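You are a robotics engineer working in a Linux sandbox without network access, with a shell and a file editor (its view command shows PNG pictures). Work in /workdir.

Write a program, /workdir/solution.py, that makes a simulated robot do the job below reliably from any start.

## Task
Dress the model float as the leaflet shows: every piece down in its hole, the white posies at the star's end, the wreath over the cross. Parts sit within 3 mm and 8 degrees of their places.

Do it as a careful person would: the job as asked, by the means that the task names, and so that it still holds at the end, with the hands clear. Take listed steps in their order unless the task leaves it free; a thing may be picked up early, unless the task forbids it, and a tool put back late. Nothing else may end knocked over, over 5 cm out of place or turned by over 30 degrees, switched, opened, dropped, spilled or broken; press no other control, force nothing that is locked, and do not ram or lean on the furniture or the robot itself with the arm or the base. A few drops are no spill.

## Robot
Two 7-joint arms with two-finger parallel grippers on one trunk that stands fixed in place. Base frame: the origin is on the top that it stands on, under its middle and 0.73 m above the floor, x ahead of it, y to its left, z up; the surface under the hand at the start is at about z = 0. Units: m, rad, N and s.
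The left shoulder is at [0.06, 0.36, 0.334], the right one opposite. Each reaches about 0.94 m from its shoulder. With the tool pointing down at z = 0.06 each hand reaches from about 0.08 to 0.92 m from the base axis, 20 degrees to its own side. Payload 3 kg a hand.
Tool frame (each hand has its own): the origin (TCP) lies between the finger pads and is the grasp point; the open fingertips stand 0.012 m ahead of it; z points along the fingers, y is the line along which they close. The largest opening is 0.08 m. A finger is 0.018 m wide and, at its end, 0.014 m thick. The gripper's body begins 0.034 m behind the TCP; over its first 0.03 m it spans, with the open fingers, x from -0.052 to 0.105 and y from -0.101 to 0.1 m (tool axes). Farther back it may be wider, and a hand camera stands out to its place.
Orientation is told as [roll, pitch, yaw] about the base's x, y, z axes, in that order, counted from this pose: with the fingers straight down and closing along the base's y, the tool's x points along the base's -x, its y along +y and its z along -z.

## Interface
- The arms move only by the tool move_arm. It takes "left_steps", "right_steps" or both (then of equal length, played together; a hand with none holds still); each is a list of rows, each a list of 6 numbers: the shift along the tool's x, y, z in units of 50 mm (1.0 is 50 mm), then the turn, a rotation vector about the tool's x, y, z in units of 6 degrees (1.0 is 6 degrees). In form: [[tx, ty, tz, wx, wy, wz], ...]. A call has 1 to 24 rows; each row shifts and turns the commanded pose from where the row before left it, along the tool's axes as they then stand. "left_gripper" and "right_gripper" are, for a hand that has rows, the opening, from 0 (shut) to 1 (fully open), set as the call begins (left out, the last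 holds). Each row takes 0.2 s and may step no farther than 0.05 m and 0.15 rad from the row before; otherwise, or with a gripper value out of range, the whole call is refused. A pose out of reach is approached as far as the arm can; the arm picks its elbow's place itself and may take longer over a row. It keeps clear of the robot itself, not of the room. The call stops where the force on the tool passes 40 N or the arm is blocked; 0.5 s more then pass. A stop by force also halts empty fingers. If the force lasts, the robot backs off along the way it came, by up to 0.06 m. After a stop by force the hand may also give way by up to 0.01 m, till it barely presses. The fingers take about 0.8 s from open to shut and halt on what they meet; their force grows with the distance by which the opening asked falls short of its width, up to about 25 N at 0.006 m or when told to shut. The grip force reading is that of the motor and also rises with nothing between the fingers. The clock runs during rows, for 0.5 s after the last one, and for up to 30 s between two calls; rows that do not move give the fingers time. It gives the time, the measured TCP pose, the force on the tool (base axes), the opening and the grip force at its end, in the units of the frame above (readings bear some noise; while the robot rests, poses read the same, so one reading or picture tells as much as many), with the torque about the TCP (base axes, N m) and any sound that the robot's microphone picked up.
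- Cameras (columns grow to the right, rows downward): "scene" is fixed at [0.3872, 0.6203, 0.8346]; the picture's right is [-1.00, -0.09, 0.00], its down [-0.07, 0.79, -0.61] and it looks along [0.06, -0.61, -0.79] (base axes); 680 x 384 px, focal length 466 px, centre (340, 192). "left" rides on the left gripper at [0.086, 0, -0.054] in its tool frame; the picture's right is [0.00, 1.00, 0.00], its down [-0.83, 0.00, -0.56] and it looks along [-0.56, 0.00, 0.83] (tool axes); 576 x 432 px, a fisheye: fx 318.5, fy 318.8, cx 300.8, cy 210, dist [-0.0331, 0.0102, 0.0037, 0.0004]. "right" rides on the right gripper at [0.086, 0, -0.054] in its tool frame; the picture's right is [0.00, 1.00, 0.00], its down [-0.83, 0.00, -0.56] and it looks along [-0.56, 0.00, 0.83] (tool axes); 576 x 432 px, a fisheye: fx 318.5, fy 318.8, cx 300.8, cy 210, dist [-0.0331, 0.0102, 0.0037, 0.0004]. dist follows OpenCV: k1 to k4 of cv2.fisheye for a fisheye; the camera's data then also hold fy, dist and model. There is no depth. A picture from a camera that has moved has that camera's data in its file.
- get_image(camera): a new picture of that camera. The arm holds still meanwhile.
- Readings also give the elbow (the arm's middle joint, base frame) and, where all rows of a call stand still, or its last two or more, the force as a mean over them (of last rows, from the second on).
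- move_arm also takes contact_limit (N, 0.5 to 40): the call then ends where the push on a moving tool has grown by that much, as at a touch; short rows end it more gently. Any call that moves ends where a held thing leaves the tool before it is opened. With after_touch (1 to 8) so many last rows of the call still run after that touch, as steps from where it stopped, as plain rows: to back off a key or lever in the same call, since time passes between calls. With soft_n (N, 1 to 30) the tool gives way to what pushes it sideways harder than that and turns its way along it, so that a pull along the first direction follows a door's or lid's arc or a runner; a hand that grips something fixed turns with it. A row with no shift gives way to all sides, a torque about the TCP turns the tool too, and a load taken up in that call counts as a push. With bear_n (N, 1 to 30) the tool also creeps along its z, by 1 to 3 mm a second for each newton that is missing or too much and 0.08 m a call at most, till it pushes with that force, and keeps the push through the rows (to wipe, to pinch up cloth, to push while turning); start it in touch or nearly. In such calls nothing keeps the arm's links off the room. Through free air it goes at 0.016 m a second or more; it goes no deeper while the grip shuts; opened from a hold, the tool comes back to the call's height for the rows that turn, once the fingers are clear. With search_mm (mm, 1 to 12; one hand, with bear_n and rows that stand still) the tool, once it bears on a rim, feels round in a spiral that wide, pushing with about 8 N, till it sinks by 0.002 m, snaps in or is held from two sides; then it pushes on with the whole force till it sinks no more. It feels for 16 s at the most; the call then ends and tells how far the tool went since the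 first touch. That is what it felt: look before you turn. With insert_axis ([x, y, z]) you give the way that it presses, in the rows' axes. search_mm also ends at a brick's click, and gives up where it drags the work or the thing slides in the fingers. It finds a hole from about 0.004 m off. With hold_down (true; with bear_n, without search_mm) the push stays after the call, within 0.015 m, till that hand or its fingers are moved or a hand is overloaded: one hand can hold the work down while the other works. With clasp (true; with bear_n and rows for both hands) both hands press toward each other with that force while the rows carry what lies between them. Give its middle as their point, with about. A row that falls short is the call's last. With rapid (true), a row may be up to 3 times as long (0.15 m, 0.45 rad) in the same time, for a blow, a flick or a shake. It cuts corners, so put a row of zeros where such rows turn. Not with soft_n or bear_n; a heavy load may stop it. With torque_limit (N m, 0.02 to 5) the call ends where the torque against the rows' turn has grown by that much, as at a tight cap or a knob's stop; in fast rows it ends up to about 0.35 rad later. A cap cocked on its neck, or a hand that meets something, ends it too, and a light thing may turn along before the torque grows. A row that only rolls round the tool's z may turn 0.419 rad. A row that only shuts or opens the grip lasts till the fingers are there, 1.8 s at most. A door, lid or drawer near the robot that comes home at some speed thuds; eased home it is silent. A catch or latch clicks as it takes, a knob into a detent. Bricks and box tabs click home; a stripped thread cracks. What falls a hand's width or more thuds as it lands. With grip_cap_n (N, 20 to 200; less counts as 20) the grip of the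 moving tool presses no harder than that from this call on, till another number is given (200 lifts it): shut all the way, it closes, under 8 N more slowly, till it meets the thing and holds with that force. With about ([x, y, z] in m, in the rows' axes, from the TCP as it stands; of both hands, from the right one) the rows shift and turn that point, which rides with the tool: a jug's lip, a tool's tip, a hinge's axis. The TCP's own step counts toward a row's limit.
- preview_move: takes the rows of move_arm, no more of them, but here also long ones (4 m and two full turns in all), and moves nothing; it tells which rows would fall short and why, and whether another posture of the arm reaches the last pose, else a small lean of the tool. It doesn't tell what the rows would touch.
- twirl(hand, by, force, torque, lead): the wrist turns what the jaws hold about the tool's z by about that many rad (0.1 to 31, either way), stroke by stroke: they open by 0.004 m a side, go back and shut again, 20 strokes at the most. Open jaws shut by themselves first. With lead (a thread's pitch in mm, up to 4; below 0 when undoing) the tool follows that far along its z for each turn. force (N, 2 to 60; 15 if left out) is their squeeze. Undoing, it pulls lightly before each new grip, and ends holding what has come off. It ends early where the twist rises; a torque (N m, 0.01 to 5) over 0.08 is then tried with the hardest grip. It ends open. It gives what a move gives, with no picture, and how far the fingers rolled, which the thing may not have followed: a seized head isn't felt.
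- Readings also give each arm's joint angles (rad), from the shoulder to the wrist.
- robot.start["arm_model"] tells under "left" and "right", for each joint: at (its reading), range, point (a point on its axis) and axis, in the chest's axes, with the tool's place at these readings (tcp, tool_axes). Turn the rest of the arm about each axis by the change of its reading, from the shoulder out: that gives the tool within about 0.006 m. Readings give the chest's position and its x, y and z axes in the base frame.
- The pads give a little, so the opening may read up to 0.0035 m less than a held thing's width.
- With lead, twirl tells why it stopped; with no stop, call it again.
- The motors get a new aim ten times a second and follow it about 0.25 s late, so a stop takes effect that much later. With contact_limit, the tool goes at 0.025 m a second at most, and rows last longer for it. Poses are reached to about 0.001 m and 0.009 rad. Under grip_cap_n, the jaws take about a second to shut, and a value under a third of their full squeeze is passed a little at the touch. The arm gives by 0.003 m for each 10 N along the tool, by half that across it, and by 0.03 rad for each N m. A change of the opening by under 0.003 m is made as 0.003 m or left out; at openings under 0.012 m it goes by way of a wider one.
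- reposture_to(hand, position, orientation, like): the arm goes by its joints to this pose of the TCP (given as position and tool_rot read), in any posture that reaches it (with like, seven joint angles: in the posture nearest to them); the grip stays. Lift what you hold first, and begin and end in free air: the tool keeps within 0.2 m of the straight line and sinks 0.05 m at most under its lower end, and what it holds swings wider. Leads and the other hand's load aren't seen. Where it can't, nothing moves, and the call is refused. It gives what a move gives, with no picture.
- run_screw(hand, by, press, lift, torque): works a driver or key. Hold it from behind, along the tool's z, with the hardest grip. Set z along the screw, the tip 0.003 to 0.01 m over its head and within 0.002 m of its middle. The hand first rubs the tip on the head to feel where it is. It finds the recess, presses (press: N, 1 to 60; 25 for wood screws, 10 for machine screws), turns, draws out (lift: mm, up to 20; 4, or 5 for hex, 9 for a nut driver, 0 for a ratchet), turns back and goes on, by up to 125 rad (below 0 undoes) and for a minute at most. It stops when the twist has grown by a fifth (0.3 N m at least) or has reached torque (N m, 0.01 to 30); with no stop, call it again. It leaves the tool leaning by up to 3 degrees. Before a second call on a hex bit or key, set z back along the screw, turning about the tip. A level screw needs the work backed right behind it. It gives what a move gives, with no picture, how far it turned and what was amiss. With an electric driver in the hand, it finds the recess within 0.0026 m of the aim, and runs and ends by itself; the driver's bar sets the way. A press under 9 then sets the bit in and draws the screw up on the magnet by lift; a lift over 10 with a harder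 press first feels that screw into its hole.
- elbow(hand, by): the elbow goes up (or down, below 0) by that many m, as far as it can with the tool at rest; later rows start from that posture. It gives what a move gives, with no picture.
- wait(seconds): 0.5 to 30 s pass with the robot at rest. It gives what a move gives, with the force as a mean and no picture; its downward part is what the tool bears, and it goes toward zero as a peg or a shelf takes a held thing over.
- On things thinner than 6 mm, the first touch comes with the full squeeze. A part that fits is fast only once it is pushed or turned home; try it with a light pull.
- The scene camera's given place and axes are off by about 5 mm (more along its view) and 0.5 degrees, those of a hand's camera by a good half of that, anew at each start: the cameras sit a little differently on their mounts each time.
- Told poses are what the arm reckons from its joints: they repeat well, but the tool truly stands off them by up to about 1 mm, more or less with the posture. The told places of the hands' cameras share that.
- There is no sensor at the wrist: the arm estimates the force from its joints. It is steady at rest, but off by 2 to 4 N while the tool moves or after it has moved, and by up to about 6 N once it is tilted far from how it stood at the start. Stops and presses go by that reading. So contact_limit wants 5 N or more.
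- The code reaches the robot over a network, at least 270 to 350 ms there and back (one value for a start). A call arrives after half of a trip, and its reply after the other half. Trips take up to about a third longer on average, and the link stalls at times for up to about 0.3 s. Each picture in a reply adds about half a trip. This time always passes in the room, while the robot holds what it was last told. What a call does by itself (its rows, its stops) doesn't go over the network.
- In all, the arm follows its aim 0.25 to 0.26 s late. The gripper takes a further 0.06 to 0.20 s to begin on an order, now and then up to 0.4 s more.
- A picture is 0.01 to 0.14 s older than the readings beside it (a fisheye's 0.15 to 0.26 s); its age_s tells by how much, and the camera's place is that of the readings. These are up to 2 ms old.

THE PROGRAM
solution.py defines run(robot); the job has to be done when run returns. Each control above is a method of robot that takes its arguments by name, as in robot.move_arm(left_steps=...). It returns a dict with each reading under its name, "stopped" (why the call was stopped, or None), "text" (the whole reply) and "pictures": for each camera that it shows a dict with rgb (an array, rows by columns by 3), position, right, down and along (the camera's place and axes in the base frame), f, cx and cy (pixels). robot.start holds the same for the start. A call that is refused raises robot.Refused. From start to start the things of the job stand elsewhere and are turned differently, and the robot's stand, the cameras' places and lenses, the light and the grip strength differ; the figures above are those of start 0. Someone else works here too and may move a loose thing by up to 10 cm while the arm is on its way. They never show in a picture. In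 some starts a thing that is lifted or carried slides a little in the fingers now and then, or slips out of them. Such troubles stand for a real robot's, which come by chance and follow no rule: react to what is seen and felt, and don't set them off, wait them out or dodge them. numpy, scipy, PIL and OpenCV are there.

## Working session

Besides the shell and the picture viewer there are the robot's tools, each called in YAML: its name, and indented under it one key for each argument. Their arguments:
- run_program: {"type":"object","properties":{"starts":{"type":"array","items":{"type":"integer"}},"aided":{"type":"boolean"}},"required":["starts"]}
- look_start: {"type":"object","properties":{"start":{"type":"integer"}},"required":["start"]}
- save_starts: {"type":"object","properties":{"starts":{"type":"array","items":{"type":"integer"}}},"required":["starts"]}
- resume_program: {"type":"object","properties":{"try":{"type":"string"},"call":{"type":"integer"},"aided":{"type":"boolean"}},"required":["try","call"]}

Start 0 reads:
t: 0.0
left_position: [0.6519, 0.235, 0.3565]
left_tool_rot: [0.0, 0.0, 0.0]
left_force: [0.0, 0.0, 0.0]
left_ft_torque: [0.0, 0.0, 0.0]
left_width: 0.0801
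left_gripper_force: 0.0
left_joint angles: [0.129, 0.157, 0.084, 1.805, -0.014, 1.182, 0.218]
left_elbow: [0.1879, 0.3359, 0.6333]
right_position: [0.6038, -0.2082, 0.3777]
right_tool_rot: [-0.001, 0.0, 0.002]
right_force: [0.0, 0.0, 0.1]
right_ft_torque: [0.0, -0.01, 0.01]
right_width: 0.0801
right_gripper_force: 0.0
right_joint angles: [0.187, 0.021, 0.086, 1.923, -0.003, 1.197, 0.274]
right_elbow: [0.146, -0.3361, 0.6482]
chest position: [-0.0, -0.0, 0.3339]
chest axes: [[1.0, 0.0, 0.0], [0.0, 1.0, 0.0], [0.0, 0.0, 1.0]]
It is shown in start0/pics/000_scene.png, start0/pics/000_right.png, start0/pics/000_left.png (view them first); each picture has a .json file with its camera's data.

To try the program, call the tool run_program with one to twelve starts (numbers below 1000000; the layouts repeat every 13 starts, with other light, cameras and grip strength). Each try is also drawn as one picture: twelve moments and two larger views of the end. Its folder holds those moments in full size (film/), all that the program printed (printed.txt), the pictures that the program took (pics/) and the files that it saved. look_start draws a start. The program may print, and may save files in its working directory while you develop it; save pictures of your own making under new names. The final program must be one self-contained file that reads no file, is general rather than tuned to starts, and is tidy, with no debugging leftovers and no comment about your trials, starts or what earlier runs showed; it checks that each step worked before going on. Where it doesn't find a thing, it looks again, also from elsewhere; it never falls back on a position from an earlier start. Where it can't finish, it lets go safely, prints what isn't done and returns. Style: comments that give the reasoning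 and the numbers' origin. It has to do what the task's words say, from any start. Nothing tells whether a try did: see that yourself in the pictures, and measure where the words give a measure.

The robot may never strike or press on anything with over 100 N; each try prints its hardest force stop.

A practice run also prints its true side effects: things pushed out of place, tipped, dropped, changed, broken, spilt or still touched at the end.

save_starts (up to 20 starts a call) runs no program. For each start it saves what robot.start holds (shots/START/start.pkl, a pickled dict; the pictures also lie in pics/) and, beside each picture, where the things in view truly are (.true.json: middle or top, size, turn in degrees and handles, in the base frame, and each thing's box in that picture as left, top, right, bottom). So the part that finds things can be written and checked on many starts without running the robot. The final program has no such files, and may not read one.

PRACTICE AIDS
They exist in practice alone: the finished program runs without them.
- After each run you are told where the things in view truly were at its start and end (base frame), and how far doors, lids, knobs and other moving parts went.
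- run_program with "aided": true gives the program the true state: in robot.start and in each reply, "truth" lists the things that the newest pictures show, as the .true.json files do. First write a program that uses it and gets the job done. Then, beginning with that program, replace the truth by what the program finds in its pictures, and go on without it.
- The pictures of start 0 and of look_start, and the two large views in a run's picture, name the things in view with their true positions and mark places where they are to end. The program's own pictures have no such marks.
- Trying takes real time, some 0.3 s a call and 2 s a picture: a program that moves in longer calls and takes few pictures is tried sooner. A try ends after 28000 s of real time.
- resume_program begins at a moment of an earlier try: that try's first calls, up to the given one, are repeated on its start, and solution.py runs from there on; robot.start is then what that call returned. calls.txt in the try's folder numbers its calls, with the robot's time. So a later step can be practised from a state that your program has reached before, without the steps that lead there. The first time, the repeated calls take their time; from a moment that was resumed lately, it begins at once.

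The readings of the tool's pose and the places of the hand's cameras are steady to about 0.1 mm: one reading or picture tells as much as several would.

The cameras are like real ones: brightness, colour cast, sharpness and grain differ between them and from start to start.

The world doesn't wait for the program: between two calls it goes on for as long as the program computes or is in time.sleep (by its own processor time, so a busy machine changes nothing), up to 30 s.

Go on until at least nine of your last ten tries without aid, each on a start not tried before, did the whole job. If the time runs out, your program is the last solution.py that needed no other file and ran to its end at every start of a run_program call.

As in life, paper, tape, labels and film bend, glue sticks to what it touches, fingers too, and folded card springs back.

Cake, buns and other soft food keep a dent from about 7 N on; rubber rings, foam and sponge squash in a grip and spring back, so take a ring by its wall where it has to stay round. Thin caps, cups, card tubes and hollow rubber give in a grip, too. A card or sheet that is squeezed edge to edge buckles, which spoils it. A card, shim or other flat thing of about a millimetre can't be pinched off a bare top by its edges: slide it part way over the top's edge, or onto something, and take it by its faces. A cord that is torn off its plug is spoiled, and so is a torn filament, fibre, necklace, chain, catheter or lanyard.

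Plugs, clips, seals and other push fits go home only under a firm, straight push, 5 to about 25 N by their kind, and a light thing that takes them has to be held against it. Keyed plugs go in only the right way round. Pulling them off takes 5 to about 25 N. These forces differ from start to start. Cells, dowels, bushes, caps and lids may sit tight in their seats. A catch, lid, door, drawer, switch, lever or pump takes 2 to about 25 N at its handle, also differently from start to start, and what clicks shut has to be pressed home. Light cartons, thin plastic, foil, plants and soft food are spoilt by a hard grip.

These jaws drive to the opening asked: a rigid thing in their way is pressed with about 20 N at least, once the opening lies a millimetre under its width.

```bash
cd /workdir; ls -laR . | head -50; for f in start0/pics/*.json; do echo $f; cat $f; echo; done; nproc; free -g; python3 -c "import cv2, scipy, numpy, sys; print(cv2.__version__, scipy.__version__, numpy.__version__, sys.version)"
```

```text
.:
total 16
drwxr-xr-x  4 agent agent 4096 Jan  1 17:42 .
drwxr-xr-x 22 root  root  4096 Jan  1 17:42 ..
drwxr-xr-x  2 agent agent 4096 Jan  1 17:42 pics
drwxr-xr-x  3 agent agent 4096 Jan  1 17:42 start0

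./pics:
total 8
drwxr-xr-x 2 agent agent 4096 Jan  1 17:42 .
drwxr-xr-x 4 agent agent 4096 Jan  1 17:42 ..

./start0:
total 12
drwxr-xr-x 3 agent agent 4096 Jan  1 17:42 .
drwxr-xr-x 4 agent agent 4096 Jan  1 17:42 ..
drwxr-xr-x 2 agent agent 4096 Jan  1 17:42 pics

./start0/pics:
total 1244
drwxr-xr-x 2 agent agent   4096 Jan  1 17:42 .
drwxr-xr-x 3 agent agent   4096 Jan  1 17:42 ..
-rw-r--r-- 1 agent agent    271 Jan  1  1970 000_left.json
-rw-r--r-- 1 agent agent 403939 Jan  1  1970 000_left.png
-rw-r--r-- 1 agent agent    272 Jan  1  1970 000_right.json
-rw-r--r-- 1 agent agent 382828 Jan  1  1970 000_right.png
-rw-r--r-- 1 agent agent    197 Jan  1  1970 000_scene.json
-rw-r--r-- 1 agent agent 460740 Jan  1  1970 000_scene.png
start0/pics/000_left.json
{"position": [0.5651, 0.2361, 0.4103], "right": [0.0004, 1.0, 0.0005], "down": [0.8265, -0.0006, 0.5628], "along": [0.5628, 0.0002, -0.8265], "f": 318.5, "cx": 300.8, "cy": 210.0, "fy": 318.8, "dist": [-0.0331, 0.0102, 0.0037, 0.0004], "model": "fisheye", "age_s": 0.227}
start0/pics/000_right.json
{"position": [0.5187, -0.2064, 0.4312], "right": [-0.0003, 1.0, 0.0003], "down": [0.8262, 0.0001, 0.5633], "along": [0.5633, 0.0003, -0.8262], "f": 318.5, "cx": 300.8, "cy": 210.0, "fy": 318.8, "dist": [-0.0331, 0.0102, 0.0037, 0.0004], "model": "fisheye", "age_s": 0.177}
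start0/pics/000_scene.json
{"position": [0.3872, 0.6203, 0.8346], "right": [-0.9956, -0.0934, 0.0], "down": [-0.0741, 0.789, -0.6099], "along": [0.057, -0.6072, -0.7925], "f": 465.5, "cx": 340.0, "cy": 192.0, "age_s": 0.035}
2
               total        used        free      shared  buff/cache   available
Mem:               3           0           3           0           0           3
Swap:              0           0           0
4.12.0 1.16.1 2.3.5 3.13.15 (main, Aug  5 2026, 12:25:43) [GCC 15.3.0]
```

View /workdir/start0/pics/000_scene.png

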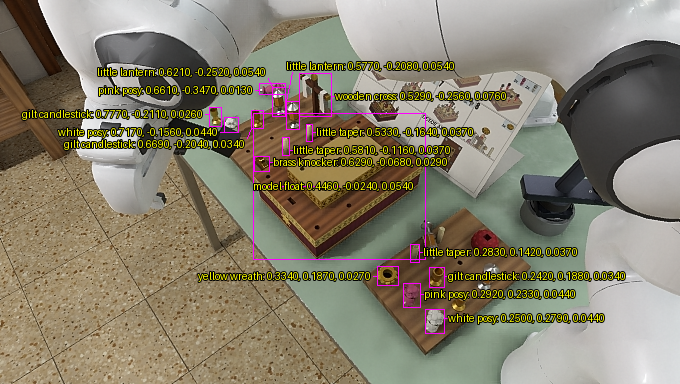

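View /workdir/start0/pics/000_right.png

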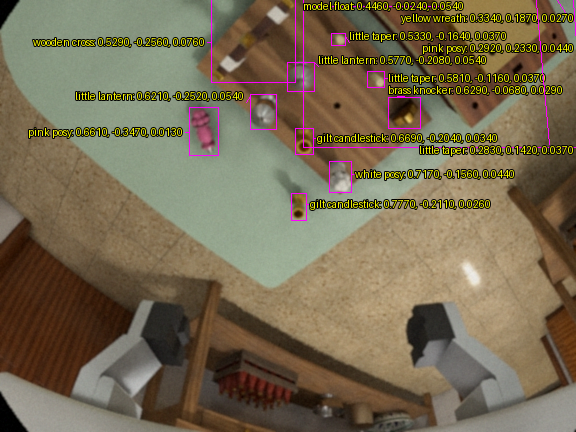

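View /workdir/start0/pics/000_left.png

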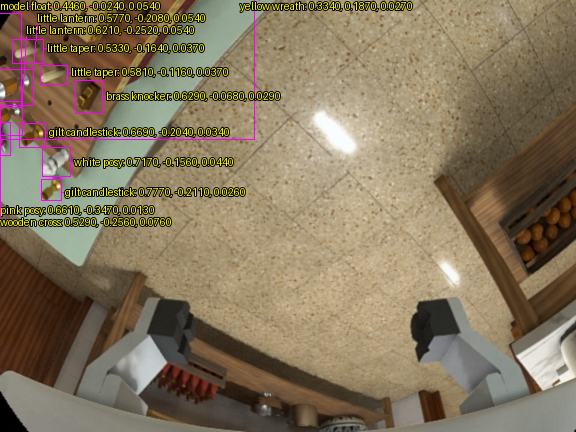

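save_starts:
  starts: [0,1,2,3,4,5,6,7,8,9,10,11,12]

```text
shots/0: start.pkl, pics/000_scene.true.json, pics/000_right.true.json, pics/000_left.true.json
shots/1: start.pkl, pics/000_scene.true.json, pics/000_right.true.json, pics/000_left.true.json
shots/2: start.pkl, pics/000_scene.true.json, pics/000_right.true.json, pics/000_left.true.json
shots/3: start.pkl, pics/000_scene.true.json, pics/000_right.true.json, pics/000_left.true.json
shots/4: start.pkl, pics/000_scene.true.json, pics/000_right.true.json, pics/000_left.true.json
shots/5: start.pkl, pics/000_scene.true.json, pics/000_right.true.json, pics/000_left.true.json
shots/6: start.pkl, pics/000_scene.true.json, pics/000_right.true.json, pics/000_left.true.json
shots/7: start.pkl, pics/000_scene.true.json, pics/000_right.true.json, pics/000_left.true.json
shots/8: start.pkl, pics/000_scene.true.json, pics/000_right.true.json, pics/000_left.true.json
shots/9: start.pkl, pics/000_scene.true.json, pics/000_right.true.json, pics/000_left.true.json
shots/10: start.pkl, pics/000_scene.true.json, pics/000_right.true.json, pics/000_left.true.json
shots/11: start.pkl, pics/000_scene.true.json, pics/000_right.true.json, pics/000_left.true.json
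shots/12: start.pkl, pics/000_scene.true.json, pics/000_right.true.json, pics/000_left.true.json
```

look_start:
  start: 1

```text
t: 0.0
left_position: [0.5664, 0.1903, 0.3567]
left_tool_rot: [0.0, 0.0, 0.0]
left_force: [0.0, 0.1, 0.0]
left_ft_torque: [0.0, 0.0, -0.01]
left_width: 0.08
left_gripper_force: 0.0
left_joint angles: [0.197, -0.059, 0.124, 2.073, 0.009, 1.127, 0.318]
left_elbow: [0.12, 0.338, 0.654]
right_position: [0.5087, -0.2327, 0.3375]
right_tool_rot: [0.0, 0.0, 0.0]
right_force: [0.1, 0.1, 0.0]
right_ft_torque: [-0.02, 0.0, 0.0]
right_width: 0.08
right_gripper_force: 0.2
right_joint angles: [0.131, -0.248, 0.138, 2.328, 0.038, 1.059, 0.246]
right_elbow: [0.0599, -0.349, 0.66]
chest position: [0.0001, -0.0001, 0.334]
chest axes: [[1.0, 0.0, 0.0], [0.0, 1.0, 0.0], [0.0, 0.0, 1.0]]
pictures: runs/002_start1/pics/000_scene.png, runs/002_start1/pics/000_right.png, runs/002_start1/pics/000_left.png
```

```bash
cd /workdir; ls -R shots/0; for c in scene right left; do cat shots/0/pics/000_$c.true.json; echo; done; python3 -c "
import pickle
d=pickle.load(open('shots/0/start.pkl','rb'))
for k,v in d.items():
    if k=='pictures':
        for c,p in v.items(): print(c,{a:(b if a!='rgb' else b.shape) for a,b in p.items()})
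    else: print(k,':',v)
"
```

```text
shots/0:
pics
start.pkl

shots/0/pics:
000_left.json
000_left.png
000_left.true.json
000_right.json
000_right.png
000_right.true.json
000_scene.json
000_scene.png
000_scene.true.json
{"time_s": 0.0, "things": [{"name": "model float", "centre": [0.446, -0.024, 0.054], "size": [0.21, 0.3, 0.108], "yaw": 136.0, "tilt": 0, "foot_top_z": [0.0, 0.108], "box": [253, 113, 425, 259]}, {"name": "white posy", "centre": [0.717, -0.156, 0.044], "size": [0.03, 0.03, 0.072], "yaw": 135.0, "tilt": 0, "foot_top_z": [0.008, 0.08], "box": [224, 117, 238, 132]}, {"name": "pink posy", "centre": [0.661, -0.347, 0.013], "size": [0.03, 0.03, 0.072], "yaw": 97.0, "tilt": 85, "foot_top_z": [-0.009, 0.034], "box": [259, 83, 285, 94]}, {"name": "brass knocker", "centre": [0.629, -0.068, 0.029], "size": [0.042, 0.018, 0.041], "yaw": 135.0, "tilt": 0, "foot_top_z": [0.008, 0.049], "box": [254, 156, 269, 171]}, {"name": "gilt candlestick", "centre": [0.669, -0.204, 0.034], "size": [0.024, 0.024, 0.052], "yaw": 135.0, "tilt": 0, "foot_top_z": [0.008, 0.06], "box": [251, 110, 263, 128]}, {"name": "gilt candlestick", "centre": [0.777, -0.211, 0.026], "size": [0.024, 0.024, 0.052], "yaw": 21.0, "tilt": 0, "foot_top_z": [0.0, 0.052], "box": [209, 107, 221, 126]}, {"name": "little taper", "centre": [0.581, -0.116, 0.037], "size": [0.012, 0.012, 0.061], "yaw": 135.0, "tilt": 0, "foot_top_z": [0.006, 0.067], "box": [282, 137, 289, 155]}, {"name": "little lantern", "centre": [0.621, -0.252, 0.054], "size": [0.026, 0.026, 0.091], "yaw": 135.0, "tilt": 0, "foot_top_z": [0.008, 0.099], "box": [272, 87, 285, 116]}, {"name": "little lantern", "centre": [0.577, -0.208, 0.054], "size": [0.026, 0.026, 0.091], "yaw": 135.0, "tilt": 0, "foot_top_z": [0.008, 0.099], "box": [286, 101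, 299, 129]}, {"name": "little taper", "centre": [0.533, -0.164, 0.037], "size": [0.012, 0.012, 0.061], "yaw": 135.0, "tilt": 0, "foot_top_z": [0.006, 0.067], "box": [306, 124, 312, 141]}, {"name": "wooden cross", "centre": [0.529, -0.256, 0.076], "size": [0.108, 0.014, 0.14], "yaw": 135.0, "tilt": 0, "foot_top_z": [0.006, 0.146], "box": [299, 73, 331, 116]}, {"name": "yellow wreath", "centre": [0.334, 0.187, 0.027], "size": [0.04, 0.04, 0.014], "yaw": 132.0, "tilt": 0, "foot_top_z": [0.02, 0.034], "box": [377, 266, 398, 285]}, {"name": "pink posy", "centre": [0.292, 0.233, 0.044], "size": [0.03, 0.03, 0.072], "yaw": 132.0, "tilt": 0, "foot_top_z": [0.008, 0.08], "box": [403, 283, 420, 307]}, {"name": "white posy", "centre": [0.25, 0.279, 0.044], "size": [0.03, 0.03, 0.072], "yaw": 132.0, "tilt": 0, "foot_top_z": [0.008, 0.08], "box": [425, 309, 444, 333]}, {"name": "little taper", "centre": [0.283, 0.142, 0.037], "size": [0.012, 0.012, 0.061], "yaw": 132.0, "tilt": 0, "foot_top_z": [0.006, 0.067], "box": [410, 244, 419, 262]}, {"name": "gilt candlestick", "centre": [0.242, 0.188, 0.034], "size": [0.024, 0.024, 0.052], "yaw": 132.0, "tilt": 0, "foot_top_z": [0.008, 0.06], "box": [429, 267, 444, 287]}]}
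{"time_s": 0.0, "things": [{"name": "model float", "centre": [0.446, -0.024, 0.054], "size": [0.21, 0.3, 0.108], "yaw": 136.0, "tilt": 0, "foot_top_z": [0.0, 0.108], "box": [303, -146, 590, 147]}, {"name": "white posy", "centre": [0.717, -0.156, 0.044], "size": [0.03, 0.03, 0.072], "yaw": 135.0, "tilt": 0, "foot_top_z": [0.008, 0.08], "box": [329, 161, 351, 192]}, {"name": "pink posy", "centre": [0.661, -0.347, 0.013], "size": [0.03, 0.03, 0.072], "yaw": 97.0, "tilt": 85, "foot_top_z": [-0.009, 0.034], "box": [189, 107, 218, 155]}, {"name": "brass knocker", "centre": [0.629, -0.068, 0.029], "size": [0.042, 0.018, 0.041], "yaw": 135.0, "tilt": 0, "foot_top_z": [0.008, 0.049], "box": [388, 97, 420, 128]}, {"name": "gilt candlestick", "centre": [0.669, -0.204, 0.034], "size": [0.024, 0.024, 0.052], "yaw": 135.0, "tilt": 0, "foot_top_z": [0.008, 0.06], "box": [295, 128, 313, 154]}, {"name": "gilt candlestick", "centre": [0.777, -0.211, 0.026], "size": [0.024, 0.024, 0.052], "yaw": 21.0, "tilt": 0, "foot_top_z": [0.0, 0.052], "box": [291, 193, 306, 220]}, {"name": "little taper", "centre": [0.581, -0.116, 0.037], "size": [0.012, 0.012, 0.061], "yaw": 135.0, "tilt": 0, "foot_top_z": [0.006, 0.067], "box": [367, 71, 384, 87]}, {"name": "little lantern", "centre": [0.621, -0.252, 0.054], "size": [0.026, 0.026, 0.091], "yaw": 135.0, "tilt": 0, "foot_top_z": [0.008, 0.099], "box": [250, 94, 276, 129]}, {"name": "little lantern", "centre": [0.577, -0.208, 0.054], "size": [0.026, 0.026, 0.091], "yaw": 135.0, "tilt": 0, "foot_top_z": [0.008, 0.099], "box": [287, 62, 314, 91]}, {"name": "little taper", "centre": [0.533, -0.164, 0.037], "size": [0.012, 0.012, 0.061], "yaw": 135.0, "tilt": 0, "foot_top_z": [0.006, 0.067], "box": [331, 33, 345, 45]}, {"name": "wooden cross", "centre": [0.529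, -0.256, 0.076], "size": [0.108, 0.014, 0.14], "yaw": 135.0, "tilt": 0, "foot_top_z": [0.006, 0.146], "box": [211, -3, 295, 82]}, {"name": "yellow wreath", "centre": [0.334, 0.187, 0.027], "size": [0.04, 0.04, 0.014], "yaw": 132.0, "tilt": 0, "foot_top_z": [0.02, 0.034], "box": [544, -65, 587, -19]}, {"name": "pink posy", "centre": [0.292, 0.233, 0.044], "size": [0.03, 0.03, 0.072], "yaw": 132.0, "tilt": 0, "foot_top_z": [0.008, 0.08], "box": [570, -69, 596, -41]}, {"name": "white posy", "centre": [0.25, 0.279, 0.044], "size": [0.03, 0.03, 0.072], "yaw": 132.0, "tilt": 0, "foot_top_z": [0.008, 0.08]}, {"name": "little taper", "centre": [0.283, 0.142, 0.037], "size": [0.012, 0.012, 0.061], "yaw": 132.0, "tilt": 0, "foot_top_z": [0.006, 0.067], "box": [530, -96, 569, -63]}, {"name": "gilt candlestick", "centre": [0.242, 0.188, 0.034], "size": [0.024, 0.024, 0.052], "yaw": 132.0, "tilt": 0, "foot_top_z": [0.008, 0.06]}]}
{"time_s": 0.0, "things": [{"name": "model float", "centre": [0.446, -0.024, 0.054], "size": [0.21, 0.3, 0.108], "yaw": 136.0, "tilt": 0, "foot_top_z": [0.0, 0.108], "box": [-50, -144, 254, 139]}, {"name": "white posy", "centre": [0.717, -0.156, 0.044], "size": [0.03, 0.03, 0.072], "yaw": 135.0, "tilt": 0, "foot_top_z": [0.008, 0.08], "box": [42, 147, 70, 176]}, {"name": "pink posy", "centre": [0.661, -0.347, 0.013], "size": [0.03, 0.03, 0.072], "yaw": 97.0, "tilt": 85, "foot_top_z": [-0.009, 0.034], "box": [-16, 122, 10, 155]}, {"name": "brass knocker", "centre": [0.629, -0.068, 0.029], "size": [0.042, 0.018, 0.041], "yaw": 135.0, "tilt": 0, "foot_top_z": [0.008, 0.049], "box": [75, 80, 102, 113]}, {"name": "gilt candlestick", "centre": [0.669, -0.204, 0.034], "size": [0.024, 0.024, 0.052], "yaw": 135.0, "tilt": 0, "foot_top_z": [0.008, 0.06], "box": [19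, 123, 45, 147]}, {"name": "gilt candlestick", "centre": [0.777, -0.211, 0.026], "size": [0.024, 0.024, 0.052], "yaw": 21.0, "tilt": 0, "foot_top_z": [0.0, 0.052], "box": [41, 179, 61, 200]}, {"name": "little taper", "centre": [0.581, -0.116, 0.037], "size": [0.012, 0.012, 0.061], "yaw": 135.0, "tilt": 0, "foot_top_z": [0.006, 0.067], "box": [40, 65, 67, 84]}, {"name": "little lantern", "centre": [0.621, -0.252, 0.054], "size": [0.026, 0.026, 0.091], "yaw": 135.0, "tilt": 0, "foot_top_z": [0.008, 0.099], "box": [-17, 101, 22, 135]}, {"name": "little lantern", "centre": [0.577, -0.208, 0.054], "size": [0.026, 0.026, 0.091], "yaw": 135.0, "tilt": 0, "foot_top_z": [0.008, 0.099], "box": [-12, 69, 33, 105]}, {"name": "little taper", "centre": [0.533, -0.164, 0.037], "size": [0.012, 0.012, 0.061], "yaw": 135.0, "tilt": 0, "foot_top_z": [0.006, 0.067], "box": [12, 39, 43, 63]}, {"name": "wooden cross", "centre": [0.529, -0.256, 0.076], "size": [0.108, 0.014, 0.14], "yaw": 135.0, "tilt": 0, "foot_top_z": [0.006, 0.146], "box": [-45, 13, 21, 107]}, {"name": "yellow wreath", "centre": [0.334, 0.187, 0.027], "size": [0.04, 0.04, 0.014], "yaw": 132.0, "tilt": 0, "foot_top_z": [0.02, 0.034], "box": [240, -145, 278, -129]}, {"name": "pink posy", "centre": [0.292, 0.233, 0.044], "size": [0.03, 0.03, 0.072], "yaw": 132.0, "tilt": 0, "foot_top_z": [0.008, 0.08]}, {"name": "white posy", "centre": [0.25, 0.279, 0.044], "size": [0.03, 0.03, 0.072], "yaw": 132.0, "tilt": 0, "foot_top_z": [0.008, 0.08]}, {"name": "little taper", "centre": [0.283, 0.142, 0.037], "size": [0.012, 0.012, 0.061], "yaw": 132.0, "tilt": 0, "foot_top_z": [0.006, 0.067]}, {"name": "gilt candlestick", "centre": [0.242, 0.188, 0.034], "size": [0.024, 0.024, 0.052], "yaw": 132.0, "tilt": 0, "foot_top_z": [0.008, 0.06]}]}
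stopped : None
text : t: 0.0
left_position: [0.6519, 0.235, 0.3565]
left_tool_rot: [0.0, 0.0, 0.0]
left_force: [0.0, 0.0, 0.0]
left_ft_torque: [0.0, 0.0, 0.0]
left_width: 0.0801
left_gripper_force: 0.0
left_joint angles: [0.129, 0.157, 0.084, 1.805, -0.014, 1.182, 0.218]
left_elbow: [0.1879, 0.3359, 0.6333]
right_position: [0.6038, -0.2082, 0.3777]
right_tool_rot: [-0.001, 0.0, 0.002]
right_force: [0.0, 0.0, 0.1]
right_ft_torque: [0.0, -0.01, 0.01]
right_width: 0.0801
right_gripper_force: 0.0
right_joint angles: [0.187, 0.021, 0.086, 1.923, -0.003, 1.197, 0.274]
right_elbow: [0.146, -0.3361, 0.6482]
chest position: [-0.0, -0.0, 0.3339]
chest axes: [[1.0, 0.0, 0.0], [0.0, 1.0, 0.0], [0.0, 0.0, 1.0]]
t : 0.0
left_position : [0.6519, 0.235, 0.3565]
left_tool_rot : [0.0, 0.0, 0.0]
left_force : [0.0, 0.0, 0.0]
left_ft_torque : [0.0, 0.0, 0.0]
left_width : 0.0801
left_gripper_force : 0.0
left_joint angles : [0.129, 0.157, 0.084, 1.805, -0.014, 1.182, 0.218]
left_elbow : [0.1879, 0.3359, 0.6333]
right_position : [0.6038, -0.2082, 0.3777]
right_tool_rot : [-0.001, 0.0, 0.002]
right_force : [0.0, 0.0, 0.1]
right_ft_torque : [0.0, -0.01, 0.01]
right_width : 0.0801
right_gripper_force : 0.0
right_joint angles : [0.187, 0.021, 0.086, 1.923, -0.003, 1.197, 0.274]
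right_elbow : [0.146, -0.3361, 0.6482]
chest position : [-0.0, -0.0, 0.3339]
chest axes : [[1.0, 0.0, 0.0], [0.0, 1.0, 0.0], [0.0, 0.0, 1.0]]
scene {'position': array([0.3872, 0.6203, 0.8346]), 'right': array([-0.9956, -0.0934,  0.    ]), 'down': array([-0.0741,  0.789 , -0.6099]), 'along': array([ 0.057 , -0.6072, -0.7925]), 'f': 465.5, 'cx': 340.0, 'cy': 192.0, 'age_s': 0.035, 'rgb': (384, 680, 3)}
right {'position': array([ 0.5187, -0.2064,  0.4312]), 'right': array([-3.e-04,  1.e+00,  3.e-04]), 'down': array([8.262e-01, 1.000e-04, 5.633e-01]), 'along': array([ 5.633e-01,  3.000e-04, -8.262e-01]), 'f': 318.5, 'cx': 300.8, 'cy': 210.0, 'fy': 318.8, 'dist': array([-0.0331,  0.0102,  0.0037,  0.0004]), 'model': 'fisheye', 'age_s': 0.177, 'rgb': (432, 576, 3)}
left {'position': array([0.5651, 0.2361, 0.4103]), 'right': array([4.e-04, 1.e+00, 5.e-04]), 'down': array([ 8.265e-01, -6.000e-04,  5.628e-01]), 'along': array([ 5.628e-01,  2.000e-04, -8.265e-01]), 'f': 318.5, 'cx': 300.8, 'cy': 210.0, 'fy': 318.8, 'dist': array([-0.0331,  0.0102,  0.0037,  0.0004]), 'model': 'fisheye', 'age_s': 0.227, 'rgb': (432, 576, 3)}
arm_model : {'left': {'at': [0.12915, 0.15656, 0.08395, 1.80537, -0.01379, 1.18089, 0.21782], 'range': [[-2.86234, 2.86234], [-1.72788, 1.72788], [-2.86234, 2.86234], [0.10472, 3.03687], [-2.86234, 2.86234], [-0.57596, 3.12414], [-3.64774, 2.07694]], 'point': [[0.06, 0.36, 0.0], [0.06, 0.36, 0.0], [0.1088, 0.3537, 0.3122], [0.1885, 0.3363, 0.2994], [0.5661, 0.254, 0.2295], [0.5661, 0.254, 0.2295], [0.652, 0.235, 0.1224]], 'axis': [[0.0, 0.0, -1.0], [0.1289, 0.9917, 0.0], [-0.1546, 0.0201, -0.9878], [0.2106, 0.9775, -0.0131], [-0.9029, 0.1996, 0.3806], [0.2157, 0.9765, -0.0004], [0.0006, 0.0003, 1.0]], 'slides': [False, False, False, False, False, False, False],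 'tcp': [0.6519, 0.235, 0.0224], 'tool_axes': [[-1.0, -0.0004, 0.0006], [-0.0004, 1.0, -0.0003], [-0.0006, -0.0003, -1.0]]}, 'right': {'at': [0.18745, 0.02094, 0.08604, 1.92405, -0.00297, 1.19695, 0.27367], 'range': [[-2.86234, 2.86234], [-1.72788, 1.72788], [-2.86234, 2.86234], [0.10472, 3.03687], [-2.86234, 2.86234], [-0.57596, 3.12414], [-3.64774, 2.07694]], 'point': [[0.06, -0.36, 0.0], [0.06, -0.36, 0.0], [0.0665, -0.3588, 0.316], [0.1459, -0.3365, 0.3142], [0.5191, -0.2317, 0.2507], [0.5191, -0.2317, 0.2507], [0.6038, -0.2079, 0.1437]], 'axis': [[0.0, 0.0, 1.0], [-0.1864, 0.9825, 0.0], [0.0206, 0.0039, 0.9998], [-0.2701, 0.9628, 0.0018], [0.896, 0.2521, -0.3654], [-0.2712, 0.9625, -0.001], [0.0, -0.001, -1.0]], 'slides': [False, False, False, False, False, False, False], 'tcp': [0.6038, -0.208, 0.0437], 'tool_axes': [[-1.0, -0.001, 0.0], [-0.001, 1.0, -0.001], [0.0, -0.001, -1.0]]}}
```

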